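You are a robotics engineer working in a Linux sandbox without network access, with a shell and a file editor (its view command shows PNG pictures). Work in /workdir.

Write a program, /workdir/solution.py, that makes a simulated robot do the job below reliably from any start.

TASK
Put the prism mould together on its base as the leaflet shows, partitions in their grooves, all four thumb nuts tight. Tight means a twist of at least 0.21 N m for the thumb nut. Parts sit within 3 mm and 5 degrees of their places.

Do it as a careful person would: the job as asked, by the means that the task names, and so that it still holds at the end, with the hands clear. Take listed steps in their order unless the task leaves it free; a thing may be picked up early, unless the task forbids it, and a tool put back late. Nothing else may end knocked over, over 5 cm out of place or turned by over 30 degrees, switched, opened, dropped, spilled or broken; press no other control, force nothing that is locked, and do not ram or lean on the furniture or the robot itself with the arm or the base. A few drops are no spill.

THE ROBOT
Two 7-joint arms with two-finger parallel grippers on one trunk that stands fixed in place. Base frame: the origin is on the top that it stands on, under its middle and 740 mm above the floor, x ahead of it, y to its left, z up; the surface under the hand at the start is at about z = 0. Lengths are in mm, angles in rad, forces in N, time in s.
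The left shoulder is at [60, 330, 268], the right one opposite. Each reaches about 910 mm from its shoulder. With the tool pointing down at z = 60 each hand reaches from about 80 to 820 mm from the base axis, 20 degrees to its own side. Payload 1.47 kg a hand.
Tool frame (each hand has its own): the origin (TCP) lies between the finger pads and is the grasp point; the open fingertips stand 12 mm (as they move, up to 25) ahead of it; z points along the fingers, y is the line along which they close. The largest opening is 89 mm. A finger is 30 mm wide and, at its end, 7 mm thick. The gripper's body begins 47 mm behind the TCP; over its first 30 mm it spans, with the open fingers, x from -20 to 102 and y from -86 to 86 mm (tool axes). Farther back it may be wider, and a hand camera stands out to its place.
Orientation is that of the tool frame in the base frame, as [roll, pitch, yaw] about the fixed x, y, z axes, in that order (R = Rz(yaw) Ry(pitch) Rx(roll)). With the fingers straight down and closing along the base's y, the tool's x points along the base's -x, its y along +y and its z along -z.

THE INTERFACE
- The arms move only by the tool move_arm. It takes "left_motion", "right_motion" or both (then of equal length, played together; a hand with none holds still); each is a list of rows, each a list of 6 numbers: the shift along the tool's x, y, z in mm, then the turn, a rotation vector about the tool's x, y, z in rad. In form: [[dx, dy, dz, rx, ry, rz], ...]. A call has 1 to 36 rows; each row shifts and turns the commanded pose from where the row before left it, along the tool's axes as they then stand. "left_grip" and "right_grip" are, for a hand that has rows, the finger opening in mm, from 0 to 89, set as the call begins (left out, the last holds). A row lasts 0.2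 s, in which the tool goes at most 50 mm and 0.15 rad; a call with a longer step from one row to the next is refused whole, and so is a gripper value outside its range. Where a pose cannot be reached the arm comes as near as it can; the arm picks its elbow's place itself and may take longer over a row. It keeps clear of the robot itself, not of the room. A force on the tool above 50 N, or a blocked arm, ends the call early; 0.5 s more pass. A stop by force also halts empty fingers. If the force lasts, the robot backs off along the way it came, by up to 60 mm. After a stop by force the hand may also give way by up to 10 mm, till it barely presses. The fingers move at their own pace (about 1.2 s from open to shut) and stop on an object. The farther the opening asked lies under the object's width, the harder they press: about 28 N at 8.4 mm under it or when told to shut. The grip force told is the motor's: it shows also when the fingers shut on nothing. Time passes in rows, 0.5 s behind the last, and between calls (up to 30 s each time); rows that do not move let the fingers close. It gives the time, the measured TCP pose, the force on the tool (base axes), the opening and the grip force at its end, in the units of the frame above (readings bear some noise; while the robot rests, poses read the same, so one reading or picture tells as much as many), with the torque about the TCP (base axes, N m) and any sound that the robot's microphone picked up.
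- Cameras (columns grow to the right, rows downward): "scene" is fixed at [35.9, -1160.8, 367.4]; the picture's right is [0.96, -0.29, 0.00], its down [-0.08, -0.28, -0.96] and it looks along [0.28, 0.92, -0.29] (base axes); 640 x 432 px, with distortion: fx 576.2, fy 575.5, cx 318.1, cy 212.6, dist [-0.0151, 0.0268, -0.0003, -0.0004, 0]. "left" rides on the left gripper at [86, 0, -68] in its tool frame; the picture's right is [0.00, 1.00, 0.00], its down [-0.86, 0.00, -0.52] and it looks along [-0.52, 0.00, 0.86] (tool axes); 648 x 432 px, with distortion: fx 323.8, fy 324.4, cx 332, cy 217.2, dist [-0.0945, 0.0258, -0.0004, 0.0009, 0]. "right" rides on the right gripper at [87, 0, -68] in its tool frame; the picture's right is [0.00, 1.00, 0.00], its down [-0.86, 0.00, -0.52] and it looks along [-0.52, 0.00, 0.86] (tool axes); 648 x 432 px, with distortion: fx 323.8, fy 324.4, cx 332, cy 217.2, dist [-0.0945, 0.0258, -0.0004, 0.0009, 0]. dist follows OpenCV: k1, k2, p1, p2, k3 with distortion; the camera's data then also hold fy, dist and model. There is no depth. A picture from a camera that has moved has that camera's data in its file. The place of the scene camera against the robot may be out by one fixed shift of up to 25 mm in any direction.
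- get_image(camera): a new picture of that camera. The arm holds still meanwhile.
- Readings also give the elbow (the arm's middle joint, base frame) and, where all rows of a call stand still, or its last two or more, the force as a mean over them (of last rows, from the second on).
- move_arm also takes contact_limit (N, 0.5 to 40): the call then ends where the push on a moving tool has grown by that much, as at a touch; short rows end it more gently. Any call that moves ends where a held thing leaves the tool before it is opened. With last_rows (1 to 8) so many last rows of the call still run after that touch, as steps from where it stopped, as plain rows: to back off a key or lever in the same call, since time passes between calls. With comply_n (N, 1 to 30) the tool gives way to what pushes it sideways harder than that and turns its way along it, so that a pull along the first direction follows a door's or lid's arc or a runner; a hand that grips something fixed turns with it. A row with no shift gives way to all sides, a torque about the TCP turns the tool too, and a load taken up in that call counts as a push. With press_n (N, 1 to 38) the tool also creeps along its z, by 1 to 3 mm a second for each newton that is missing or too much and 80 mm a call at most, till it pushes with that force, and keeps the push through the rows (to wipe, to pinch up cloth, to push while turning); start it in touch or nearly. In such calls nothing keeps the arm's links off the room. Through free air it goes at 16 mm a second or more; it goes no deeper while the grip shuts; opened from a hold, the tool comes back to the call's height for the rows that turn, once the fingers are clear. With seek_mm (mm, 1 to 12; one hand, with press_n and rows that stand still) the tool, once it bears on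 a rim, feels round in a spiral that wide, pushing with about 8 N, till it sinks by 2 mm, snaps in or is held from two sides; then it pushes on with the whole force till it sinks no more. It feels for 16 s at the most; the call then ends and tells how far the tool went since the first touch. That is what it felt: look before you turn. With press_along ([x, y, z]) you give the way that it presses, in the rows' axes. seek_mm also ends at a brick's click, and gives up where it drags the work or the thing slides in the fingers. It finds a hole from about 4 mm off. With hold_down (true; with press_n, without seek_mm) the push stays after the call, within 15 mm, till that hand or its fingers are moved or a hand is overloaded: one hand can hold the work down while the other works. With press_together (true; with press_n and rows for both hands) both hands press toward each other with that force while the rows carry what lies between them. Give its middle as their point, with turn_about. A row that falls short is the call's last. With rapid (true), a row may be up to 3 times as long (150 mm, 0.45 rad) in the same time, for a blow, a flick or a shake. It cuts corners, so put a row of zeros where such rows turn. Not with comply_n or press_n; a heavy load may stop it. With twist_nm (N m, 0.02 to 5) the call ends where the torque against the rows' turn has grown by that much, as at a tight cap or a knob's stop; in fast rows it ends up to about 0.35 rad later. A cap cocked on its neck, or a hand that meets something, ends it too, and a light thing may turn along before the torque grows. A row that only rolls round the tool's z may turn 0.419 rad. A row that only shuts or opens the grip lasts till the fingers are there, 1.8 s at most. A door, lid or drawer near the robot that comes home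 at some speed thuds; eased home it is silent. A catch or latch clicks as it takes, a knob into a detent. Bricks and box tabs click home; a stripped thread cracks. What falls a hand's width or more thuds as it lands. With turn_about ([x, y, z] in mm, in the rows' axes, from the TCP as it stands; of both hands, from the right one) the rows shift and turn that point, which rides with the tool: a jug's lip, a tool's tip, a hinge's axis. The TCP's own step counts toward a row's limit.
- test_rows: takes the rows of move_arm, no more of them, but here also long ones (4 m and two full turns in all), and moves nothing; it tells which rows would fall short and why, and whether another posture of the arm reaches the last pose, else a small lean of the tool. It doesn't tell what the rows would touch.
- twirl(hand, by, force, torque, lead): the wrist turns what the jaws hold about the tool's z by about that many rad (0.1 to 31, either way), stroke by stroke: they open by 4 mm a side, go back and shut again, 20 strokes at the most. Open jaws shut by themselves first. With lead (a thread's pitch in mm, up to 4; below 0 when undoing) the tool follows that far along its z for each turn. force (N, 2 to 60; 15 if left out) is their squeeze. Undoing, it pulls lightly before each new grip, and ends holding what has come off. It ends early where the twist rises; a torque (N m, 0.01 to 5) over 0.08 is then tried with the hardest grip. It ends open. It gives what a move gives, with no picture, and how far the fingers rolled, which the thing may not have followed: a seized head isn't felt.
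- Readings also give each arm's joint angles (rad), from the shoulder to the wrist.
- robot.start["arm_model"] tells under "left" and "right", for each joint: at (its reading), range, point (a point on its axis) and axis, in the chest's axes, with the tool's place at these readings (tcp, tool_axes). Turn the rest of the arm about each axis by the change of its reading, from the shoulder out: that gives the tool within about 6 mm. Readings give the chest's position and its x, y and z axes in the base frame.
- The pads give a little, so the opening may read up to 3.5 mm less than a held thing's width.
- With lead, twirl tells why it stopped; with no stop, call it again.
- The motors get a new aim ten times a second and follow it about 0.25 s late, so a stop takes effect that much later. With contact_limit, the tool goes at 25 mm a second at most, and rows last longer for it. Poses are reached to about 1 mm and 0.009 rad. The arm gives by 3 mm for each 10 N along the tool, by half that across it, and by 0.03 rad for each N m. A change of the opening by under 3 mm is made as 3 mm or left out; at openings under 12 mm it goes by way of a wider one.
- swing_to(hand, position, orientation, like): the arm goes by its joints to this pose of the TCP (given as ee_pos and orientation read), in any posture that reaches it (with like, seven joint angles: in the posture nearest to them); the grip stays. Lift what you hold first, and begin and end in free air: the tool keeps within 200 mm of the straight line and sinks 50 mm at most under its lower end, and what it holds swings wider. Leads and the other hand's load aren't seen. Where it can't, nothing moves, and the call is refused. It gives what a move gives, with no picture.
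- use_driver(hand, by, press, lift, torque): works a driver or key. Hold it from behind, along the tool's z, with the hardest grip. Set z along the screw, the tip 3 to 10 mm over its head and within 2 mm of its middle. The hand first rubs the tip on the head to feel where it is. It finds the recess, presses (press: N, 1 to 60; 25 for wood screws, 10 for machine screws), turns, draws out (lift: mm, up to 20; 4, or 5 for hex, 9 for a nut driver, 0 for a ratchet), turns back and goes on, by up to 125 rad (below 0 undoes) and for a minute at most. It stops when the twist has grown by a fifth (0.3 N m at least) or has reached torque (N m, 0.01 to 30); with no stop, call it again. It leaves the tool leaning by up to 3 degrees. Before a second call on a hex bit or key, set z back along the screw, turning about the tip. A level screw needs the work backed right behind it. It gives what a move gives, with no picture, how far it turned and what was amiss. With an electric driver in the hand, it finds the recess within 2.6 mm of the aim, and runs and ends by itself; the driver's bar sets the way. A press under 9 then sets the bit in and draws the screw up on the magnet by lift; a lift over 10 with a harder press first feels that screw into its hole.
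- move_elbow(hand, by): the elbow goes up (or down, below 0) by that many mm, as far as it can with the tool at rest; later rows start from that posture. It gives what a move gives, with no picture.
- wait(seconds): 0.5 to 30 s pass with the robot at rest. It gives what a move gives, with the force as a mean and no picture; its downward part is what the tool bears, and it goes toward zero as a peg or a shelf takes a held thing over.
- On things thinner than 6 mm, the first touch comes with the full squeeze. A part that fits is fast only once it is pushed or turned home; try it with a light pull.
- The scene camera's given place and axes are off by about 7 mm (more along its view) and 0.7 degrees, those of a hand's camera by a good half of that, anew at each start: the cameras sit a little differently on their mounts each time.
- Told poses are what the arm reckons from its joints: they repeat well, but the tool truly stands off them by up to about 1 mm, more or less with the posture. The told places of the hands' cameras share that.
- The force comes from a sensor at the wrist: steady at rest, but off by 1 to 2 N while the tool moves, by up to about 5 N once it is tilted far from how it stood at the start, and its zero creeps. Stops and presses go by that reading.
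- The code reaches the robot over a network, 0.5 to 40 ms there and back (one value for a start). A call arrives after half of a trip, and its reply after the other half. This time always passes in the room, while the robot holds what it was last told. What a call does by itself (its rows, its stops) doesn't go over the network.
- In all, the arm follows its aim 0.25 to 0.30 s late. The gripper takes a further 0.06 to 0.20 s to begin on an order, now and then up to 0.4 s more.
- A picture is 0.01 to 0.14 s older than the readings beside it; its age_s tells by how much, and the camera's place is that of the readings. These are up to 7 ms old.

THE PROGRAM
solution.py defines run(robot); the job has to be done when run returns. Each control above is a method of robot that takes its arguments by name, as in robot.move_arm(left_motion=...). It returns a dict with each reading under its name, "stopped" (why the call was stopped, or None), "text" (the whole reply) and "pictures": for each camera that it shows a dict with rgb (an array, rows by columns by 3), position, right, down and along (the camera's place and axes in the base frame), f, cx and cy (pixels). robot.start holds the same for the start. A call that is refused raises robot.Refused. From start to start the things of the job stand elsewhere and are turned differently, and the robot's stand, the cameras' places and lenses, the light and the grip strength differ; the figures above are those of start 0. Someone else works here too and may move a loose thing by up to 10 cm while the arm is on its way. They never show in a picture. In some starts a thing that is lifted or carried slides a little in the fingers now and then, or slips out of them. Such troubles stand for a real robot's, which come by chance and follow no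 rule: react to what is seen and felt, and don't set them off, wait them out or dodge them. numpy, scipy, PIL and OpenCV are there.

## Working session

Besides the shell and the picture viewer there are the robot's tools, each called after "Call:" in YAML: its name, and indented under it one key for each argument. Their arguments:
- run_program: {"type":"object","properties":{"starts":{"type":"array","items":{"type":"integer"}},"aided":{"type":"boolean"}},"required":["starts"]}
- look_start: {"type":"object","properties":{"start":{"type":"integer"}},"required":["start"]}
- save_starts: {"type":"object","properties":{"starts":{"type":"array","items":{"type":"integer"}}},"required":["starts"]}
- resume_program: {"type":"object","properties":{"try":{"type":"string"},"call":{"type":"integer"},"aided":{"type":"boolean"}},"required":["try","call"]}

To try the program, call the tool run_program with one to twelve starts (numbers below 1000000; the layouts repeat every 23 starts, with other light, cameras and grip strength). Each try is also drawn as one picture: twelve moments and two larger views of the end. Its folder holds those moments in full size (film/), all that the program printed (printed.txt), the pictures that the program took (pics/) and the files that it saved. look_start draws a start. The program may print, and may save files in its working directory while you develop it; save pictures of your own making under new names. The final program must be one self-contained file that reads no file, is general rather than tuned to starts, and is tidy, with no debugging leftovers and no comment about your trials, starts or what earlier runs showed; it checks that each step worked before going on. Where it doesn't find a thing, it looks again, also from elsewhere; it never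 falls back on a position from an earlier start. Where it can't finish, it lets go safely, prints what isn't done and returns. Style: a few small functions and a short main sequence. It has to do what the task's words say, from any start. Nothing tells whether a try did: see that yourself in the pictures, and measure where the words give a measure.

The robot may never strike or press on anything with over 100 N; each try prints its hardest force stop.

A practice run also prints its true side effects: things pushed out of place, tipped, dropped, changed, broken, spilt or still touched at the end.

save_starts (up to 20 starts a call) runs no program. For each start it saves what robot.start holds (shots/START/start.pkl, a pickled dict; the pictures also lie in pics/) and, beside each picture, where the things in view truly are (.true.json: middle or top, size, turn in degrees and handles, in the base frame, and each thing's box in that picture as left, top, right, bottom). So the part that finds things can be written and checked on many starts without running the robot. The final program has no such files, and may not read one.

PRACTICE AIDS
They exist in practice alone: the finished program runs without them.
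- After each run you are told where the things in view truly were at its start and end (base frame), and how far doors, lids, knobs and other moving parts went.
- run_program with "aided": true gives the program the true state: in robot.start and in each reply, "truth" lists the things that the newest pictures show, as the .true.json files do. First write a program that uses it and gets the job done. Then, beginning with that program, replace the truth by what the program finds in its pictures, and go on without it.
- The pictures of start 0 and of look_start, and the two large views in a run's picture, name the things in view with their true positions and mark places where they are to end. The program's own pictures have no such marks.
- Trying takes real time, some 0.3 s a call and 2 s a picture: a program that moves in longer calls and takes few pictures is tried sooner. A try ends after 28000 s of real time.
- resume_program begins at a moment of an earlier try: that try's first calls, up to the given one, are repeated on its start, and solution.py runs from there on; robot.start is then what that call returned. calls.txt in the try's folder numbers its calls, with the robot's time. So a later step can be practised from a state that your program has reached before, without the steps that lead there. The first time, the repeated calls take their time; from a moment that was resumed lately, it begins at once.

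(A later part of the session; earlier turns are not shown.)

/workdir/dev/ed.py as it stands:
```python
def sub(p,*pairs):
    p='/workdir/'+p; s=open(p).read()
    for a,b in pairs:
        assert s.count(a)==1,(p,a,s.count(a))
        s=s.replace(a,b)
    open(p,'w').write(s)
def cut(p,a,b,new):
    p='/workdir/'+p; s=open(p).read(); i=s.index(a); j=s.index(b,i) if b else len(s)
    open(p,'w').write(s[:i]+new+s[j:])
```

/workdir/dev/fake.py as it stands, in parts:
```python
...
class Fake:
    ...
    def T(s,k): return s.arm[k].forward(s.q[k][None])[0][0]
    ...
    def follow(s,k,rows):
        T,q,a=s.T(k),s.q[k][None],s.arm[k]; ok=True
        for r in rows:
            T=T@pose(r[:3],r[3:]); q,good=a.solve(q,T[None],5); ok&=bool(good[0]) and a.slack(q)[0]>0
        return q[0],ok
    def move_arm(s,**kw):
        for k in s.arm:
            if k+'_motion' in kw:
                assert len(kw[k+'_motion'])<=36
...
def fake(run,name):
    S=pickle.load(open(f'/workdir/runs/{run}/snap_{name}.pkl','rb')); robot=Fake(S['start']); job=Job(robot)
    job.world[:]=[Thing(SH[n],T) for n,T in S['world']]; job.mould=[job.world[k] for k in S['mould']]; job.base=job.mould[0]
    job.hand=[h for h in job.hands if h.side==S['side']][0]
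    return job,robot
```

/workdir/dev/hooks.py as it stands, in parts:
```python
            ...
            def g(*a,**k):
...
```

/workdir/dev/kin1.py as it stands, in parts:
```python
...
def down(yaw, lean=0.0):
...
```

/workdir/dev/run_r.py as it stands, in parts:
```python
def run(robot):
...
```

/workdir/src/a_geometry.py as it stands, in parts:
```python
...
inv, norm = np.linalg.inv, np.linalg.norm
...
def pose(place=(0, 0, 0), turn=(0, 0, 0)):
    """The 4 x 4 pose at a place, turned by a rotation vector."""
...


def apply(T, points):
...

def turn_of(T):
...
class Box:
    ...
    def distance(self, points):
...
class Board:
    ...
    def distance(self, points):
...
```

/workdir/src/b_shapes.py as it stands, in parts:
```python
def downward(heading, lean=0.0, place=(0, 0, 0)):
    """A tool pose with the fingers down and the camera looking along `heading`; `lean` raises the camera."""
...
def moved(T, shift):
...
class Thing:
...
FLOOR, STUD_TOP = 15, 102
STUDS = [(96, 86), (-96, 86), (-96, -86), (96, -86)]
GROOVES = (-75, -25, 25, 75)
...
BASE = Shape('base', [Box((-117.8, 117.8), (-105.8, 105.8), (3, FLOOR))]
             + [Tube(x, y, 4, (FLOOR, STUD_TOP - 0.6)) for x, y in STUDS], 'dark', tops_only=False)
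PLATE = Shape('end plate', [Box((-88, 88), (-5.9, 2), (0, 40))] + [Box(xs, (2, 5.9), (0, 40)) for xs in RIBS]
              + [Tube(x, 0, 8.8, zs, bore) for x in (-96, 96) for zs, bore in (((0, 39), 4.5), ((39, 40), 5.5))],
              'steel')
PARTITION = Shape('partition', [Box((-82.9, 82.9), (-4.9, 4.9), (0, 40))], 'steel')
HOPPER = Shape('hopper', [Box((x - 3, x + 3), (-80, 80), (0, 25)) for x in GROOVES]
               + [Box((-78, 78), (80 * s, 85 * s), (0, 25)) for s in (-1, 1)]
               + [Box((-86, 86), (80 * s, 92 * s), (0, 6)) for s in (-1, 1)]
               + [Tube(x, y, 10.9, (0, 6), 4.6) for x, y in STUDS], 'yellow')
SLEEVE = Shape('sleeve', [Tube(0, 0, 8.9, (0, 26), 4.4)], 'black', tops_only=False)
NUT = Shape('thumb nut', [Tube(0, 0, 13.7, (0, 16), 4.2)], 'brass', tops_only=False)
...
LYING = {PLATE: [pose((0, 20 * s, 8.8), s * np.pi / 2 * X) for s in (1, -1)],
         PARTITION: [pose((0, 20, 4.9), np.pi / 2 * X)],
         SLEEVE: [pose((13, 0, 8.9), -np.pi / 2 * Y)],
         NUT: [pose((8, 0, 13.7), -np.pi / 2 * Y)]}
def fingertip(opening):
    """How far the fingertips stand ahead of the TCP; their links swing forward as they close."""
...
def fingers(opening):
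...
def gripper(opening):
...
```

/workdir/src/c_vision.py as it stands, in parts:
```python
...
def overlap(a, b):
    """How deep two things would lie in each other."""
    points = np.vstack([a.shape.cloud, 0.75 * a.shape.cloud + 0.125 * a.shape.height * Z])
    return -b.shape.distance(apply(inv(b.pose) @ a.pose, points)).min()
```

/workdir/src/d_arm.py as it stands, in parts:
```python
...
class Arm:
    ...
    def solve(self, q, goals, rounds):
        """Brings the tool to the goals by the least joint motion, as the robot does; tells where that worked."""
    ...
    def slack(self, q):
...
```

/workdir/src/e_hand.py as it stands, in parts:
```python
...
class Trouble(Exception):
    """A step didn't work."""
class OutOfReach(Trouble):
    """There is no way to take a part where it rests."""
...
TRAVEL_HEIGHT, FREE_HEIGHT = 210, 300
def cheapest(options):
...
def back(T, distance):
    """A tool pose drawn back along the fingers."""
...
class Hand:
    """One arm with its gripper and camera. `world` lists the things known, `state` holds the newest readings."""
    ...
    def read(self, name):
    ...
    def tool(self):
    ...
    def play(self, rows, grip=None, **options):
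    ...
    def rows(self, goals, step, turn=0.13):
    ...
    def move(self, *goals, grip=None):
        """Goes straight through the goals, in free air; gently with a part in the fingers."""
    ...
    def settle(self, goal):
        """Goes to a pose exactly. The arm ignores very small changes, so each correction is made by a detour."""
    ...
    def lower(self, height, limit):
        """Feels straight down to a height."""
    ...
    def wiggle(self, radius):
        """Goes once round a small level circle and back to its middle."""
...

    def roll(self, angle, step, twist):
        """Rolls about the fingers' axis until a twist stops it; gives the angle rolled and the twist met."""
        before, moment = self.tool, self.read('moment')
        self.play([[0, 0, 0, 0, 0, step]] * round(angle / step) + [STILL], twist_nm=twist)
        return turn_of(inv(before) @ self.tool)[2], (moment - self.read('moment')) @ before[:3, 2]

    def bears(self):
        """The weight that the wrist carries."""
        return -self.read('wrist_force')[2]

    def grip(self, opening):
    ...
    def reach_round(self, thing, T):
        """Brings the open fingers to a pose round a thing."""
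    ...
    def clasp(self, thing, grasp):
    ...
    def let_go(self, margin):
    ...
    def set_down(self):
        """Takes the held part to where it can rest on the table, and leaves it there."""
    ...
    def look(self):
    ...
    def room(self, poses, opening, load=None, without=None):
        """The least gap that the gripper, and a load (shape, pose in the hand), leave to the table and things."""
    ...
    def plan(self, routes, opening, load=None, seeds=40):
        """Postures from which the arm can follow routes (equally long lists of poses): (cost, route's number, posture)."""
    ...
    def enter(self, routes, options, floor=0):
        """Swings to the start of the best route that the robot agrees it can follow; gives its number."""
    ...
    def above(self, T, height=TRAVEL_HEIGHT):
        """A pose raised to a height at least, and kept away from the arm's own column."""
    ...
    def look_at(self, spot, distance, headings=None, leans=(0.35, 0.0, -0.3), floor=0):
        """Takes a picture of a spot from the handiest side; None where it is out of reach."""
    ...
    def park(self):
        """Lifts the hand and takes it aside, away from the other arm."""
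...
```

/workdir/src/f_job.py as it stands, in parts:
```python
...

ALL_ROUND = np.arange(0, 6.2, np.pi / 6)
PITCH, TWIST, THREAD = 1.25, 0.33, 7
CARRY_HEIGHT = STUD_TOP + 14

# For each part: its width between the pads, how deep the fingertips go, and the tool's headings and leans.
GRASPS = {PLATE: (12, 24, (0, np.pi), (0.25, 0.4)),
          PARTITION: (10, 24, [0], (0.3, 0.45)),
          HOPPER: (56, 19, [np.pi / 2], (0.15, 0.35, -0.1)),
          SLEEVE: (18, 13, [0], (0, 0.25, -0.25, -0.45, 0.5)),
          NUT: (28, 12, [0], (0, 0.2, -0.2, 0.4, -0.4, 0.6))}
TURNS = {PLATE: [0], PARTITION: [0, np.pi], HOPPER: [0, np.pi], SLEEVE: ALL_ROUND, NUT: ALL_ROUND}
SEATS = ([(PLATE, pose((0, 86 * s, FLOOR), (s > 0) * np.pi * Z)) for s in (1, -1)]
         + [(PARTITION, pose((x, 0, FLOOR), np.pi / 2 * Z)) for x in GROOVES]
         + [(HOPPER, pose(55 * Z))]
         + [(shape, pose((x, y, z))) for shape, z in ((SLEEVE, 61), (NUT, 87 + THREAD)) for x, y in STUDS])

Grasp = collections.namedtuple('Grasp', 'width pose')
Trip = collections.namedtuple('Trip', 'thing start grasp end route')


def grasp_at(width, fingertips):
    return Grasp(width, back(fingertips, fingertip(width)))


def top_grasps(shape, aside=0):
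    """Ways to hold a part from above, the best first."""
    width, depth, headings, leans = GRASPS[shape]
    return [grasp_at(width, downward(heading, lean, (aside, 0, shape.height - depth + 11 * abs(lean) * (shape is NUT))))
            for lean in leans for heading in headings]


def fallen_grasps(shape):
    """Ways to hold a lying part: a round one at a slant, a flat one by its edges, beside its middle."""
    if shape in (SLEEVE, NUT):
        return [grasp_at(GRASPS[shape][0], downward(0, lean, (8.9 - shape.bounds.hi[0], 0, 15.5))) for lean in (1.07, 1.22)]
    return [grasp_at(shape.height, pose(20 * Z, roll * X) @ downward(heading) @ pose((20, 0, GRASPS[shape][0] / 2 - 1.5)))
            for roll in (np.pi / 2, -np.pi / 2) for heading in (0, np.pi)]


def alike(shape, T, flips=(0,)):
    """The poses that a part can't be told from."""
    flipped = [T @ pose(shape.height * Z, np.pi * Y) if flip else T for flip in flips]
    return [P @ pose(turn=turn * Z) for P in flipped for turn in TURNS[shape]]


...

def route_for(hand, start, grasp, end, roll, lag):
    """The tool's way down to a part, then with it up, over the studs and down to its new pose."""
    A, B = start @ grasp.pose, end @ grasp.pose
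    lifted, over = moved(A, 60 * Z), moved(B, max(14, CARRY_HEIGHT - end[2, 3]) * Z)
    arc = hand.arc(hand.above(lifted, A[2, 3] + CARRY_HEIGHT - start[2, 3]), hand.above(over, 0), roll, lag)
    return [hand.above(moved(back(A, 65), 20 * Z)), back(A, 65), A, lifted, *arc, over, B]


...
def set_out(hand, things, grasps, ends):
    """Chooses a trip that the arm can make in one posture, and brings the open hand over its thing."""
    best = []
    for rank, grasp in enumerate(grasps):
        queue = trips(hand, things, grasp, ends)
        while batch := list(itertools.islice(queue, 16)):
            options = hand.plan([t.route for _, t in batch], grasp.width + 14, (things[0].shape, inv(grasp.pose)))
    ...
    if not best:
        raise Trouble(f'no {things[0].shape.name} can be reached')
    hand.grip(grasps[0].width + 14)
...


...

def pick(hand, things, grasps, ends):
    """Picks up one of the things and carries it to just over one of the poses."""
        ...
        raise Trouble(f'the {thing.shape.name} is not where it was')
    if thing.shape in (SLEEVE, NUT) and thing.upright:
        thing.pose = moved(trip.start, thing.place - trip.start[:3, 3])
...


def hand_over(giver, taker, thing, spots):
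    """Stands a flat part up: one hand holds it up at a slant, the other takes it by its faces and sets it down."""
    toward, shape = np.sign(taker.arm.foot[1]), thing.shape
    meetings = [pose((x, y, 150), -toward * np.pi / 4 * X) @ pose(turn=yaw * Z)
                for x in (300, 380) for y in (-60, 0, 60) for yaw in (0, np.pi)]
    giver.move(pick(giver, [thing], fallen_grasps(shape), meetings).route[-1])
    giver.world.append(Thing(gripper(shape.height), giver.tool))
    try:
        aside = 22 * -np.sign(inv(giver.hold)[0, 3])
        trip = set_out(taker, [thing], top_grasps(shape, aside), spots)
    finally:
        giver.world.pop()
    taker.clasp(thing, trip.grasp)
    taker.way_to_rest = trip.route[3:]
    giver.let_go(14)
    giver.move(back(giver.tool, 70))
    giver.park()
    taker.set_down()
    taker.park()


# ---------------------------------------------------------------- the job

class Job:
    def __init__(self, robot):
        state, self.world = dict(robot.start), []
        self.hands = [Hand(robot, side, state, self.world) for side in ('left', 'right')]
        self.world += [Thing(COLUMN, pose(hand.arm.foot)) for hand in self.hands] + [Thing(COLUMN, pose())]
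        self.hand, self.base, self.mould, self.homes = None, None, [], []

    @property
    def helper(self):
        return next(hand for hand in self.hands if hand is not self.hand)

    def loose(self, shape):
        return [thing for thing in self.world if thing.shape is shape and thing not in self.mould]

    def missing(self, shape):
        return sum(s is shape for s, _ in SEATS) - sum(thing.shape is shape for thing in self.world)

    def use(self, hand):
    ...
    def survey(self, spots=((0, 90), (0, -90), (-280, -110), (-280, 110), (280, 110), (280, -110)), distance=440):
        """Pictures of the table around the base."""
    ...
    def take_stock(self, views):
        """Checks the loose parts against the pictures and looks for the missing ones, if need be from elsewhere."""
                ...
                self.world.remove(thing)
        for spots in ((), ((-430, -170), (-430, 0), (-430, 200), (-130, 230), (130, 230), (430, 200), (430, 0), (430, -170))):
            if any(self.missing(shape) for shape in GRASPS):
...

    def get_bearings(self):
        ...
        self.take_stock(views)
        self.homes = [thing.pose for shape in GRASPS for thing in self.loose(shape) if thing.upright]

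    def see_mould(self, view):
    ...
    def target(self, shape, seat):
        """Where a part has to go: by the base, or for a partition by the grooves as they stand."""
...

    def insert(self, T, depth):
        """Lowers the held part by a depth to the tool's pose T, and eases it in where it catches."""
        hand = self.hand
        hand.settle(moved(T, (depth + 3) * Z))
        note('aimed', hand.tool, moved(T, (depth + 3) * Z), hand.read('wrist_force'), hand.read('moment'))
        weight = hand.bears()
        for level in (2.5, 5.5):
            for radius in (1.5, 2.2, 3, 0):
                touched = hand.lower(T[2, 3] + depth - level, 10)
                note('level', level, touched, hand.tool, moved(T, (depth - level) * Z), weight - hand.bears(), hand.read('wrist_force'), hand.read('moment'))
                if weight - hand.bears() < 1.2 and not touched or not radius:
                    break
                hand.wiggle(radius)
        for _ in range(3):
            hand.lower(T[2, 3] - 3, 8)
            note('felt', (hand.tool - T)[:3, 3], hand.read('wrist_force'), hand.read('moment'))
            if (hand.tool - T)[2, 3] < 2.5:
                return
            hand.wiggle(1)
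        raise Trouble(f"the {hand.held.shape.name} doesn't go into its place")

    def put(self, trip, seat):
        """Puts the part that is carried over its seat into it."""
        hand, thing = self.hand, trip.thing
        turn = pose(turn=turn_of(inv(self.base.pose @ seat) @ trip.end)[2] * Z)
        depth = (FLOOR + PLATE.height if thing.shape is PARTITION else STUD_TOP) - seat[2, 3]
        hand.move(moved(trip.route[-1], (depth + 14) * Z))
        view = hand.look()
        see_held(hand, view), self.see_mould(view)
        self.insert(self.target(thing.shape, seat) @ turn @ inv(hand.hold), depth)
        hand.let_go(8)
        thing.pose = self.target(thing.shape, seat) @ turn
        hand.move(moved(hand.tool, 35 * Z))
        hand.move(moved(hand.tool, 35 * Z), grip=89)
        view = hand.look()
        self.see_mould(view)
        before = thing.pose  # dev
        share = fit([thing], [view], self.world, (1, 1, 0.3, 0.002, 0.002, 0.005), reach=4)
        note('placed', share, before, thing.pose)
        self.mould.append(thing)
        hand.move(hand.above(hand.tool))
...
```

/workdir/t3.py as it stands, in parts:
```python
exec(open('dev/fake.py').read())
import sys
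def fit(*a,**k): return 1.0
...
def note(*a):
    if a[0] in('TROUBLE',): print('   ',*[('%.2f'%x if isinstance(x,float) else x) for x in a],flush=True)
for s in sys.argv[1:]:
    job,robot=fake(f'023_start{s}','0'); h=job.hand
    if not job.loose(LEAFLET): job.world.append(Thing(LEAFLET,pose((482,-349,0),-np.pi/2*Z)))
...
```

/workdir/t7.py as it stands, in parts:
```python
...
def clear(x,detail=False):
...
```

```bash
cd /workdir && python3 - <<'E'
exec(open('dev/ed.py').read())
cut('src/e_hand.py',"    def roll(","    def bears(",'''    def roll(self, angle, count, twist):
        """Rolls about the fingers' axis in so many rows; tells whether a rise of the twist ended that."""
        return bool(self.play([[0, 0, 0, 0, 0, angle / count]] * count, twist_nm=twist)['stopped'])

    def twist(self):
        return -self.read('moment') @ self.tool[:3, 2]

''')
cut('src/f_job.py',"ALL_ROUND =","def alike(",'''ALL_ROUND = np.arange(0, 6.2, np.pi / 6)
PITCH, THREAD, STROKE, TIGHT = 1.25, 7, 2.7, 0.21
CARRY_HEIGHT = STUD_TOP + 22

# For each part: its width between the pads, how deep the fingertips go, and the tool's headings and leans.
GRASPS = {PLATE: (12, 24, (0, np.pi), (0.25, 0.4)),
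          PARTITION: (10, 24, [0], (0.3, 0.45)),
          HOPPER: (56, 19, [np.pi / 2], (0.15, 0.35, -0.1)),
          SLEEVE: (18, 13, [0], (0, 0.25, -0.25, -0.45, 0.5)),
          NUT: (28, 12, [0], (0, 0.2, -0.2, 0.4, -0.4, 0.6))}
TURNS = {PLATE: [0], PARTITION: [0, np.pi], HOPPER: [0, np.pi], SLEEVE: ALL_ROUND, NUT: ALL_ROUND}
ROUND = SLEEVE, NUT
SEATS = ([(PLATE, pose((0, 86 * s, FLOOR), (s > 0) * np.pi * Z)) for s in (1, -1)]
         + [(PARTITION, pose((x, 0, FLOOR), np.pi / 2 * Z)) for x in GROOVES]
         + [(HOPPER, pose(55 * Z))]
         + [(shape, pose((x, y, z))) for shape, z in ((SLEEVE, 61), (NUT, 87 + THREAD)) for x, y in STUDS])

Grasp = collections.namedtuple('Grasp', 'width pose')
Trip = collections.namedtuple('Trip', 'thing start grasp end route')


def grasp_at(width, fingertips):
    return Grasp(width, back(fingertips, fingertip(width)))


def top_grasps(shape, asides=(0,), leans=None):
    """Ways to hold a standing part from above, the best first."""
    width, depth, headings, usual = GRASPS[shape]
    return [grasp_at(width, pose(turn=heading * Z)
                     @ downward(0, lean, (aside, 0, shape.height - depth + 11 * abs(lean) * (shape is NUT))))
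            for aside in asides for lean in leans or usual for heading in headings]


def fallen_grasps(shape):
    """Ways to hold a lying part: a round one at a slant, a flat one by its edges, beside its middle."""
    if shape in ROUND:
        return [grasp_at(GRASPS[shape][0], downward(0, lean, (8.9 - shape.bounds.hi[0], 0, 15.5))) for lean in (1.07, 1.22)]
    return [grasp_at(shape.height, inv(stance) @ downward(heading, 0, (aside, 0, 1.2)))
            for aside in (20, -20) for stance in LYING[shape] for heading in (0, np.pi)]


''')
sub('src/f_job.py',
("raise Trouble(f'no {things[0].shape.name} can be reached')","raise OutOfReach(f'no {things[0].shape.name} can be reached')"),
('''    return [hand.above(moved(back(A, 65), 20 * Z)), back(A, 65), A, lifted, *arc, over, B]
''','''    return [*way_down(hand, A), lifted, *arc, over, B]
'''),
('''def route_for(''','''def way_down(hand, T):
    return [hand.above(moved(back(T, 65), 20 * Z)), back(T, 65), T]


def route_for('''),
("if thing.shape in (SLEEVE, NUT) and thing.upright:","if thing.shape in ROUND and thing.upright:"),
('''def pick(hand''','''def see_slide(hand, view):
    """Finds how far the part has slid down in the fingers."""
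    x, _, z = hand.tool[2, :3]
    frame, guesses = hand.tool @ pose(turn=np.arctan2(-x, -z) * Y), []
    for slide in (0, 3, 6, 9, 13):
        guess = Thing(hand.held.shape, moved(hand.held.pose, slide * frame[:3, 2]))
        share = fit([guess], [view], [guess], (0.15, 0.1, 2, 3e-4, 0.001, 5e-4), frame, reach=3)
        guesses.append((slide / 200 - share, guess.pose))
    note('slide', [round(-g[0], 2) for g in guesses], hand.held.pose, cheapest(guesses)[0][1])
    hand.held.pose = cheapest(guesses)[0][1]
    hand.hold = inv(hand.tool) @ hand.held.pose


def pick(hand'''),
)
cut('src/f_job.py',"def hand_over(","# ---------------------------------------------------------------- the job",'''def hand_over(giver, taker, thing, spots):
    """Stands a flat part up: one hand holds it up at a slant, the other takes it by its faces and sets it down."""
    toward, shape = np.sign(taker.arm.foot[1]), thing.shape
    meetings = [pose((x, y, 150), -toward * np.pi / 4 * X) @ pose(turn=yaw * Z)
                for x in (300, 380) for y in (-60, 0, 60) for yaw in (0, np.pi)]
    giver.move(pick(giver, [thing], fallen_grasps(shape), meetings).route[-1])
    see_slide(giver, giver.look())
    taker.beside = [Thing(gripper(shape.height), giver.tool)]
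    try:
        trip = set_out(taker, [thing], top_grasps(shape, (22, -22), (0, 0.3, -0.3)), spots)
    finally:
        taker.beside = []
    taker.clasp(thing, trip.grasp)
    taker.way_to_rest = trip.route[3:]
    giver.let_go(14)
    giver.move(back(giver.tool, 70))
    giver.park()
    taker.set_down()
    taker.park()


def gap_around(thing, T, world):
    """The gap that a thing would have to all others at a pose."""
    return min(-overlap(Thing(thing.shape, T), other) for other in world if other is not thing)


def drag(hand, thing, shift):
    """Pulls a part along the table: between the fingers if it stands and they have room, else under their tips."""
    shape, long = thing.shape, thing.shape not in ROUND
    asides = (0, 35, -35, 65, -65) if long else [0]
    holds = [(g.width + 14, P @ g.pose) for g in top_grasps(shape, asides, (0, 0.35, -0.35, 0.7, -0.7))
             for P in alike(shape, thing.pose, (0, 1)) if long and thing.upright and P[2, 2] > 0]
    top = apply(thing.pose, shape.cloud)[:, 2].max() + 6
    spots = apply(thing.pose, np.array([[x, 0, shape.height / 2] for x in asides])) * (1, 1, 0) + top * Z
    presses = [(0, grasp_at(0, downward(heading, lean, spot)).pose)
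               for spot in spots for lean in (0, 0.35, -0.35) for heading in ALL_ROUND]
    for ways in filter(None, (holds, presses)):
        opening = ways[0][0]
        routes = [way_down(hand, T) + [moved(T, shift)] for _, T in ways]
        routes = [route for route in routes if hand.room(route, opening, without=thing) > 1.5]
        options = [(cost + norm(routes[k][2][:2, 3] - thing.place[:2]) / 20, k, q)
                   for cost, k, q in hand.plan(routes, opening, seeds=24)]
        if options:
            hand.grip(opening)
            route = routes[hand.enter(routes, cheapest(options))]
            note('drag', shape.name, opening, route[2][:3, 3].round(), shift.round())
            hand.move(route[1])
            hand.reach_round(thing, route[2])
            hand.grip(0) if opening else hand.lower(hand.tool[2, 3] - 14, 4)
            press = {} if opening else {'press_n': 12, 'press_along': (-hand.tool[2, :3]).tolist()}
            hand.play(hand.rows([moved(hand.tool, shift)], 5), **press)
            thing.pose = moved(thing.pose, shift)
            return True
    return False


''')
sub('src/f_job.py',
("self.homes = [thing.pose for shape","self.homes = [thing.place * (1, 1, 0) for shape"),
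('''        for spots in ((), ((-430''','''        for spots in ((), ((-430'''),
)
cut('src/f_job.py',"    def insert(",None,'''    def insert(self, T, depth):
        """Lowers the held part by a depth to the tool's pose T, and eases it in where it catches."""
        hand = self.hand
        hand.settle(moved(T, (depth + 3) * Z))
        note('aimed', hand.tool, moved(T, (depth + 3) * Z), hand.read('wrist_force'), hand.read('moment'))
        weight = hand.bears()
        for level in (2.5, 5.5):
            for radius in (1.5, 2.2, 3, 0):
                touched = hand.lower(T[2, 3] + depth - level, 10)
                note('level', level, touched, hand.tool, moved(T, (depth - level) * Z), weight - hand.bears(), hand.read('wrist_force'), hand.read('moment'))
                if weight - hand.bears() < 1.2 and not touched or not radius:
                    break
                hand.wiggle(radius)
        for _ in range(3):
            hand.lower(T[2, 3] - 3, 8)
            note('felt', (hand.tool - T)[:3, 3], hand.read('wrist_force'), hand.read('moment'))
            if (hand.tool - T)[2, 3] < 2.5:
                return
            hand.wiggle(1)
        see_slide(hand, hand.look())

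    def is_seated(self, thing, T, view):
        """Whether a picture shows the part at its place T; if so, it joins the mould."""
        guesses = [Thing(thing.shape, moved(T, rise * Z)) for rise in (0, 4, 8)]
        shares = [fit([guess], [view], [t for t in self.world if t is not thing], (0.7, 0.7, 0.2, 0.002, 0.002, 0.005), reach=3)
                  for guess in guesses]
        note('placed', np.array(shares), T, guesses[0].pose)
        seated = shares[0] > max(0.6, max(shares) - 0.05) and norm(guesses[0].place - T[:3, 3]) < 2.8
        if seated:
            thing.pose = guesses[0].pose
            self.mould.append(thing)
        return seated

    def put(self, trip, seat):
        """Puts the part that is carried over its seat into it; tells whether it is seen to sit there."""
        hand, thing = self.hand, trip.thing
        turn = pose(turn=turn_of(inv(self.base.pose @ seat) @ trip.end)[2] * Z)
        depth = (FLOOR + PLATE.height if thing.shape is PARTITION else STUD_TOP) - seat[2, 3]
        for _ in range(3):
            hand.move(moved(trip.route[-1], (depth + 22) * Z))
            view = hand.look()
            see_slide(hand, view), self.see_mould(view)
            self.insert(self.target(thing.shape, seat) @ turn @ inv(hand.hold), depth)
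            if (thing.pose - self.base.pose @ seat)[2, 3] < max(3, depth / 4):
                break
        else:
            raise Trouble(f"the {thing.shape.name} doesn't go into its place")
        hand.let_go(8)
        thing.pose = self.target(thing.shape, seat) @ turn
        hand.move(moved(hand.tool, 35 * Z))
        hand.move(moved(hand.tool, 35 * Z), grip=89)
        view = hand.look()
        self.see_mould(view)
        return self.is_seated(thing, self.target(thing.shape, seat) @ turn, view)

    def free_spots(self, thing, near):
        """Poses for a part to stand at, between places where parts stood at first."""
        places = [(a + b) / 2 for a, b in itertools.combinations_with_replacement(self.homes, 2)]
        places = sorted((p for p in places if 250 < norm(p - self.hand.arm.foot) < 600), key=lambda p: norm(p - near))
        yaws, count = ([0], 8) if thing.shape in ROUND else (ALL_ROUND, 30)
        poses = (pose(place, yaw * Z) for place in places for yaw in yaws)
        return list(itertools.islice((T for T in poses if gap_around(thing, T, self.world) > 20), count))

    def stand_up(self, thing):
        """Stands a fallen part on a free spot of the table."""
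        if thing.shape in ROUND:
            trip = pick(self.hand, [thing], fallen_grasps(thing.shape), self.free_spots(thing, thing.place))
            self.hand.way_to_rest = trip.route[-2:]
            self.hand.set_down()
        else:
            hand_over(self.hand, self.helper, thing, self.free_spots(thing, 340 * X))

    def draw_out(self, thing):
        """Drags a part that can't be taken where it rests toward more room and a handier distance."""
        def merit(shift):
            gaps = [gap_around(thing, moved(thing.pose, s * shift), self.world) for s in (0, 0.25, 0.5, 0.75, 1)]
            place = thing.place + shift
            reach = np.clip(norm((place - self.hand.arm.foot)[:2]), 300, 620) - norm((place - self.hand.arm.foot)[:2])
            return (min(gaps[-1], 35) + 10 * min(0, min(gaps) - min(gaps[0] - 1, 4)) - 0.4 * abs(reach)
                    - 0.1 * min(norm(place - home) for home in self.homes))

        shifts = [far * np.array([np.cos(a), np.sin(a), 0]) for far in (35, 70) for a in ALL_ROUND]
        for hand, shift in itertools.product((self.hand, self.helper), sorted(shifts, key=merit)[:-4:-1]):
            self.hand.park() if hand is self.helper else None
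            if drag(hand, thing, shift):
                return

    def clear_hands(self):
        """Sets down what the hands hold, and draws them back."""
        for hand in sorted(self.hands, key=lambda h: h.held is not None):
            if hand.held:
                hand.move(moved(hand.tool, max(2, CARRY_HEIGHT - hand.held.place[2]) * Z))
                hand.set_down()
            elif hand.tool[2, 3] < TRAVEL_HEIGHT - 10:
                hand.let_go(10)
                hand.move(back(hand.tool, 45), moved(back(hand.tool, 45), 20 * Z))
            hand.move(hand.above(hand.tool), grip=89)
            if hand is not self.hand:
                hand.park()

    def find_in_seat(self, shape, seat):
        """Whether a part that went out of sight sits in its seat."""
        view = self.missing(shape) and self.hand.look_at(apply(self.base.pose, seat[:3, 3]), 280)
        thing = Thing(shape, self.target(shape, seat))
        if view and self.is_seated(thing, thing.pose, view):
            self.world.append(thing)
        return thing in self.mould

    def advance(self, shape, seat):
        """Brings a part of a shape into the seat, or one step nearer to that; tells whether it sits there."""
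        fallen = [thing for thing in self.loose(shape) if not thing.upright]
        standing = [thing for thing in self.loose(shape) if thing.upright]
        in_the_way = [thing for thing in fallen + standing if thing.place[2] > 25]
        things = in_the_way[:1] or standing or fallen[:1]
        if not things:
            raise Trouble(f'no {shape.name} is seen')
        try:
            if things[0].upright:
                return self.put(pick(self.hand, things, top_grasps(shape), [self.base.pose @ seat]), seat)
            self.stand_up(things[0])
        except OutOfReach:
            if self.hand.held:
                raise
            self.draw_out(things[0])
        return False

    def mount(self, shape, seat):
        for attempt in range(12):
            try:
                if attempt:
                    self.clear_hands()
                    self.take_stock(self.survey())
                if self.find_in_seat(shape, seat) or self.advance(shape, seat):
                    return self.hand.move(self.hand.above(self.hand.tool))
            except Trouble as trouble:
                note('TROUBLE', trouble, self.hand.tool[:3, 3].round(), self.hand.state['clock'], self.hand.look() and '')
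                print(trouble)
        raise Trouble(f'the {shape.name} could not be put in its place')

    def reach_for_nut(self, nut):
        """Brings the fingers round a nut on its stud, where the wrist has room for a stroke."""
        hand, (width, depth, *_) = self.hand, GRASPS[NUT]
        grips = [grasp_at(width, downward(heading, 0, nut.place + (NUT.height - depth) * Z)).pose for heading in ALL_ROUND]
        routes = [way_down(hand, T) + [T @ pose(turn=k * STROKE / 3 * Z) for k in (1, 2, 3)] for T in grips]
        hand.grip(width + 14)
        route = routes[hand.enter(routes, hand.plan(routes, width + 14))]
        hand.move(route[1])
        before, view = nut.place, hand.look()
        self.see_mould(view)
        fit([nut], [view], self.world, (1, 1, 0.3, 0.002, 0.002, 0.005), reach=4)
        hand.reach_round(nut, moved(route[2], nut.place - before))

    def snug(self):
        """Twists the nut between the fingers in small steps; gives the highest twist that it withstood."""
        hand, twists = self.hand, [0]
        zero = hand.twist()
        hand.grip(0)
        while len(twists) < 22 and twists[-1] < 1.5 * TIGHT:
            hand.roll(0.05, 1, 1)
            twists.append(hand.twist() - zero)
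        note('snug', np.array(twists))
        hand.let_go(9)
        return max(twists)

    def tighten(self, nut):
        """Runs a nut down stroke by stroke until it bears, and twists it tight."""
        hand = self.hand
        self.reach_for_nut(nut)
        start, run_down, twist = hand.tool, 0, 0
        for _ in range(24):
            hand.grip(0)
            bears = hand.roll(STROKE, 10, 0.12)
            run_down += turn_of(inv(start) @ hand.tool)[2] * PITCH / (2 * np.pi)
            note('stroke', bears, run_down, hand.read('wrist_force'), hand.read('moment')) if bears or run_down > THREAD else None
            hand.let_go(9)
            hand.move(back(start, -min(run_down, THREAD)))
            if (bears or run_down > THREAD + 1) and (twist := self.snug()) > 1.2 * TIGHT:
                break
        hand.move(moved(hand.tool, 60 * Z), hand.above(hand.tool))
        nut.pose = moved(nut.pose, -THREAD * Z)
        if twist < 1.1 * TIGHT or run_down < THREAD - 2:
            raise Trouble(f'a thumb nut is not tight: {twist:.2f} N m after {run_down:.1f} mm')
''')
sub('dev/fake.py',("job.base=job.mould[0]\n","job.base=job.mould[0]\n    job.homes=[t.place*(1,1,0) for t in job.world if t.shape in GRASPS]\n"))
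E
sed -i 's/023_start{s}/{s}/; s/^for s in sys.argv/def see_slide(*a): pass\nfor s in sys.argv/' t3.py
(timeout 550 python3 t3.py 024_start1 024_start2 024_start4 024_start12 > o1.txt 2>&1 &) ; timeout 550 python3 t3.py 024_start7 024_start9 024_start10 024_start17 > o2.txt 2>&1; sleep 15; cat o1.txt o2.txt
```

```text
024_start1 e-0.39/1s e-0.25/1s p-0.30/1s p-0.43/1s p-0.30/1s p-0.30/0s h0.10/1s s0.00F/2s s-0.25F/2s s0.00/2s s0.25/2s t0.00F/3s t0.00F/2s t0.00F/3s t0.00F/2s 25
024_start2 e-0.25F/1s e-0.25/1s p-0.30F/1s p-0.30F/1s p-0.30F/1s p-0.30/1s h-0.15/1s s0.00/3s s0.25/2s s0.00/2s s0.00/3s t0.00F/2s t0.00F/2s t0.00F/2s t0.00F/2s 25
024_start4 e-0.25F/2s e-0.25/1s p-0.30F/1s p-0.30F/1s p-0.30F/1s p-0.30/1s h-0.15/1s s0.25/2s s-0.25/2s s0.00/2s s0.25/2s t0.20/2s t0.00/2s t0.00/2s t0.00F/2s 24
FAIL end plate the right hand didn't get there (blocked)
024_start12 e-0.39/1s 2
024_start7 e-0.39/1s e-0.25F/1s p-0.30F/1s p-0.30F/1s p-0.30/1s p-0.30/0s h-0.15/1s s0.00F/2s s0.00F/2s s0.00/2s s0.00/2s t-0.20/2s t-0.20/2s t0.00F/3s t0.00F/2s 24
024_start9 e-0.39F/3s e-0.25/1s p-0.30F/1s p-0.30F/1s p-0.30F/1s p-0.30F/0s h-0.15/1s s-0.25/3s s0.25/2s s0.00/3s s0.25/3s t-0.20/3s t-0.20/3s t0.00/3s t0.00/2s 28
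FAIL end plate no end plate can be reached
024_start10 e-0.39/1s 1
024_start17 e-0.25F/1s e-0.25/1s p-0.30F/1s p-0.30F/1s p-0.30/1s p-0.30/0s h0.10/1s s0.00F/3s s0.25F/2s s0.00/3s s0.25/2s t0.20/3s t-0.20/3s t0.00/3s t0.39F/1s 25
```

```bash
cd /workdir && cat >> dev/fake.py <<'E'
import traceback
def blind():
    g=globals(); g['fit']=lambda *a,**k:1.0; g['see_slide']=lambda *a:None; g['print']=lambda *a,**k:None
    Hand.look=lambda s:None; Job.take_stock=lambda s,v:None; Job.find_in_seat=lambda *a:False
    def survey(s): s.hand.look_at(s.base.place+(0,0,0),440); return []
    Job.survey=survey
    def seated(s,thing,T,view): thing.pose=T; s.mould.append(thing); return True
    Job.is_seated=seated
    cl=Hand.clasp
    def clasp(s,thing,grasp): s.robot.width=lambda side:grasp.width; cl(s,thing,grasp)
    Hand.clasp=clasp
    lo=Hand.lower
    def lower(s,height,limit):
        if s.held: height=max(height,s.tool[2,3]-apply(s.held.pose,s.held.shape.cloud)[:,2].min()) 
        return lo(s,height,limit)
    Hand.lower=lower
    def note(*a):
        if a[0]=='TROUBLE': EV.append('!'+str(a[1])+'@'+'<'.join(f.name for f in traceback.extract_tb(a[1].__traceback__)[:0:-1][:3]))
        if a[0]=='drag': EV.append('drag%d%s'%(a[2],a[4][:2]))
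        if a[0]=='trip': EV.append(a[1][0]+'%.2f'%a[5])
    g['note']=note
EV=[]
def say(*a): sys.stdout.write(' '.join(map(str,a))+'\n'); sys.stdout.flush()
E
cat > t3.py <<'E'
exec(open('dev/fake.py').read()); blind()
for s in sys.argv[1:]:
    job,robot=fake(s,'0'); h=job.hand; EV.clear()
    job.helper.park(); h.move(h.above(h.tool,340)); t0=time.time()
    try:
      for shape,seat in SEATS:
        job.mount(shape,seat)
        if shape is NUT: job.reach_for_nut(job.mould[-1]); h.move(moved(h.tool,60*Z),h.above(h.tool))
    except Trouble as e: EV.append('FAIL '+str(e))
    say(s,' '.join(EV),'%.0f'%(time.time()-t0))
E
(timeout 550 python3 t3.py 024_start12 > o1.txt 2>&1 &) ; timeout 550 python3 t3.py 024_start10 > o2.txt 2>&1; sleep 5; cat o1.txt o2.txt
```

```text
024_start12 e-0.39 e-0.25 !the right hand didn't get there (blocked)@move<pick<advance !the right hand didn't get there (blocked)@move<set_down<clear_hands !the right hand didn't get there (blocked)@move<clear_hands !the right hand didn't get there (blocked)@move<clear_hands !the right hand didn't get there (blocked)@move<clear_hands !the right hand didn't get there (blocked)@move<clear_hands !the right hand didn't get there (blocked)@move<clear_hands !the right hand didn't get there (blocked)@move<clear_hands !the right hand didn't get there (blocked)@move<clear_hands !the right hand didn't get there (blocked)@move<clear_hands !the right hand didn't get there (blocked)@move<clear_hands !the right hand didn't get there (blocked)@move<clear_hands FAIL the end plate could not be put in its place 1
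024_start10 e-0.39 drag26[61. 35.] e-0.25 p-0.30 p-0.30 p-0.30 p-0.30 h-0.15 s0.00 s0.25 s0.00 s0.43 t0.20 t0.00 t0.00 t0.00 24
```

```bash
cd /workdir && python3 - <<'E'
exec(open('dev/ed.py').read())
sub('dev/fake.py',("q,good=a.solve(q,T[None],5); ok&=bool(good[0]) and a.slack(q)[0]>0","""q,good=a.solve(q,T[None],5)
            for _ in range(40):
                if a.slack(q)[0]>0: break
                q,good=a.solve(np.clip(q,a.low+.03,a.high-.03),T[None],2)
            ok&=bool(good[0]) and a.slack(q)[0]>0"""))
E
cat > t12.py <<'E'
"""random drops: t12.py kind seed0 seed1"""
exec(open('dev/fake.py').read()); blind()
RUNS=[f'024_start{s}' for s in (1,2,4,7,9,10,12,17)]
for seed in range(int(sys.argv[2]),int(sys.argv[3])):
    rng=np.random.default_rng(seed); run=RUNS[seed%8]; job,robot=fake(run,'0'); h=job.hand; EV.clear()
    job.helper.park(); h.move(h.above(h.tool,340)); t0=time.time()
    k=rng.choice({'e':[0,1],'p':[2,3,4,5],'h':[6],'s':[7,8,9,10],'t':[11,12,13,14]}[sys.argv[1]])
    for shape,seat in SEATS[:k]:
        t=min(job.loose(shape),key=lambda t:norm(t.place-job.base.place)+rng.uniform(0,100)); t.pose=job.base.pose@seat; job.mould.append(t)
    shape,seat=SEATS[k]; L=job.loose(shape); t=L[rng.integers(len(L))]; goal=(job.base.pose@seat)[:3,3]
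    for _ in range(2000):
        st=(LYING.get(shape,[])+[pose()]); st=st[rng.integers(len(st))] if shape is HOPPER or rng.random()<.3 else st[0]
        p=(t.place+rng.uniform(0,1)*(goal-t.place)+rng.normal(0,50 if shape in ROUND else 20,3))*(1,1,0)
        T=pose(p,(rng.uniform(0,6.28) if shape in ROUND else turn_of(t.pose)[2]+rng.normal(0,.3))*Z)@st
        if gap_around(t,T,job.world)>0.3 and BASE.bounds.distance(apply(inv(job.base.pose),p+20*Z))>0: break
    g=gap_around(t,T,job.world); t.pose=T
    others=[o for o in L if o is not t]; loose=job.loose; job.loose=lambda s:[x for x in loose(s) if x not in others]
    try: job.mount(shape,seat)
    except Trouble as e: EV.append('FAIL')
    say(seed,run[9:],k,p[:2].round(),'gap %.0f'%g,'up' if st[2,3]==0 else '',' '.join(EV)[:330],'%.0fs'%(time.time()-t0))
E
(timeout 560 python3 t12.py e 0 12 > o1.txt 2>&1 &) ; timeout 560 python3 t12.py p 0 12 > o2.txt 2>&1; sleep 20; cat o1.txt o2.txt
```

```text
0 1 1 [ 107. -123.] gap 15  e0.00 e0.30 e-0.25 9s
1 2 0 [156. -86.] gap 34  e0.00 e-0.30 !the left hand didn't get there (blocked)@move<set_down<hand_over e-0.25 9s
2 4 1 [ 217. -129.] gap 17  e0.00 e0.30 e-0.25 8s
0 1 5 [ 308. -230.] gap 12 up p-0.30 0s
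1 2 3 [396.  56.] gap 34  p0.00 p-0.30 p-0.30 6s
2 4 5 [ 380. -116.] gap 40  p0.00 p-0.30 p-0.30 4s
3 7 5 [466.   5.] gap 125  p0.00 p0.30 p-0.30 4s
4 9 4 [357. -90.] gap 35  p0.00 p-0.30 p-0.30 6s
5 10 4 [368. -50.] gap 5  drag0[18. 30.] p0.00 p-0.30 p-0.30 7s
6 12 3 [ 363. -206.] gap 20  p0.00 p-0.30 p-0.30 5s
7 17 5 [399. -93.] gap 10  p0.00 p0.30 p-0.30 4s
8 1 4 [ 346. -123.] gap 53  p0.00 p0.30 p-0.30 6s
9 2 3 [ 382. -149.] gap 3  drag0[-70.   0.] p0.00 p-0.30 p-0.30 6s
10 4 5 [385. -84.] gap 61  p0.00 p-0.30 p-0.30 4s
11 7 2 [ 353. -223.] gap 4 up drag0[35.  0.] drag0[-35.   0.] drag0[35.  0.] drag0[-35.   0.] drag0[35.  0.] drag0[-35.   0.] drag0[35.  0.] drag0[-35.   0.] drag0[35.  0.] drag0[-35.   0.] drag0[35.  0.] drag0[-35.   0.] FAIL 20s
```

```bash
cd /workdir && cat o1.txt; pkill -f t12.py; timeout -s INT 40 python3 t12.py e 3 4 2>&1 | grep -v "^    " | tail -12 | cut -c1-200
```

```text
0 1 1 [ 107. -123.] gap 15  e0.00 e0.30 e-0.25 9s
1 2 0 [156. -86.] gap 34  e0.00 e-0.30 !the left hand didn't get there (blocked)@move<set_down<hand_over e-0.25 9s
2 4 1 [ 217. -129.] gap 17  e0.00 e0.30 e-0.25 8s
3 7 1 [ 155. -178.] gap 6  e-0.00 !no end plate can be reached@set_out<hand_over<stand_up e-0.00 !no end plate can be reached@set_out<hand_over<stand_up e-0.00 !no end plate can be reached@set_out<hand_over<stand_up e-0.00 !no end plate can be reached@set_out<hand_over<stand_up e-0.00 !no end plate can be reached@set_out<hand_over<stand_up e-0.00 !no end  81s
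4 9 1 [216. -78.] gap 18  e0.00 e-0.30 e-0.25 9s
5 10 1 [252. -93.] gap 14 up e-0.25 1s
6 12 0 [223. -99.] gap 2  e0.00 e0.30 e-0.25 8s
7 17 1 [ 177. -148.] gap 28 up e-0.25 1s
8 1 1 [ 182. -160.] gap 27  e0.00 e0.30 e-0.25 9s
9 2 0 [ 176. -287.] gap 5  drag0[ 0. 70.] drag0[-35.  61.] e0.00 e-0.30 !the left hand didn't get there (blocked)@move<set_down<hand_over e-0.25 24s
  File "<string>", line 1290, in mount
  File "<string>", line 1277, in advance
  File "<string>", line 1228, in stand_up
  File "<string>", line 1219, in free_spots
  File "<string>", line 1219, in <genexpr>
  File "<string>", line 1021, in gap_around
  File "<string>", line 1021, in <genexpr>
  File "<string>", line 449, in overlap
  File "<string>", line 146, in distance
  File "<string>", line 97, in distance
KeyboardInterrupt
```

```bash
cd /workdir && python3 - <<'E'
exec(open('dev/ed.py').read())
sub('src/c_vision.py',('''    """How deep two things would lie in each other."""
    points = np.vstack([a.shape.cloud, 0.75 * a.shape.cloud + 0.125 * a.shape.height * Z])
    return -b.shape.distance(apply(inv(b.pose) @ a.pose, points)).min()''','''    """How deep two things would lie in each other; -50 where they are far apart."""
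    points = apply(inv(b.pose) @ a.pose, np.vstack([a.shape.cloud, 0.75 * a.shape.cloud + 0.125 * a.shape.height * Z]))
    points = points[b.shape.bounds.distance(points) < 50]
    return -b.shape.distance(points).min() if len(points) else -50'''))
sub('src/f_job.py',("if gap_around(thing, T, self.world) > 20), count))","if gap_around(thing, T, self.world) > 20), count))"))
E
sed 's/^    try: job.mount(shape,seat)/    DBG(job,t)\n    try: job.mount(shape,seat)/' t12.py > t13.py; sed -i '2a exec(open("dbg.py").read())' t13.py
cat > dbg.py <<'E'
def DBG(job,t):
    t0=time.time(); sp=job.free_spots(t,340*X); say(len(sp),time.time()-t0,[(T[:2,3].round().tolist(),round(turn_of(T)[2],1)) for T in sp[::4]])
_st=stations
def stations(hand,places,grasp,margin):
    r=_st(hand,places,grasp,margin)
    if hand.side=='left': say('st',margin,len(places),len(r),end='') if 0 else sys.stdout.write('st%d:%d/%d '%(margin,len(r),len(places)))
    return r
_mv=Hand.move
def mv(s,*g,**k):
    q=s.read('joint angles')
    try: _mv(s,*g,**k)
    except Trouble: say('MOVE',len(g),q,s.read('joint angles'),[T[:3,3].round() for T in g]); raise SystemExit
Hand.move=mv
_ch=Job.clear_hands
def ch(s): raise SystemExit
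Job.clear_hands=ch
E
python3 t13.py e 3 4; echo; python3 t13.py e 1 2
```

```text
14 2.7461507320404053 [([285.0, -60.0], np.float64(1.0)), ([248.0, -129.0], np.float64(1.0)), ([453.0, -393.0], np.float64(1.6)), ([117.0, -660.0], np.float64(-2.6))]
st14:0/2 st14:1/2 st8:0/14 st14:0/2 st14:1/2 st8:0/14 st14:0/2 st14:0/2 st14:1/2 st8:0/14 st14:0/2 st14:0/2 st14:0/2 st14:1/2 st8:0/14 st14:0/2 
6 2.782247304916382 [([175.0, -67.0], np.float64(1.6)), ([136.0, -628.0], np.float64(1.0))]
st14:0/2 st14:1/2 st8:2/6 st14:0/2 st14:1/2 st8:2/6 st14:0/2 st14:0/2 st14:1/2 st8:2/6 MOVE 9 [-0.32  0.65  1.    1.92 -2.72 -0.76  0.11] [ 0.87  0.25  0.33  2.25 -3.05 -0.38  2.66] [array([329., -32., 238.]), array([329., -32., 238.]), array([297., -38., 223.]), array([265., -42., 208.]), array([234., -43., 193.]), array([204., -42., 178.]), array([175., -38., 163.]), array([175., -38., 163.]), array([175., -38.,  59.])]
```

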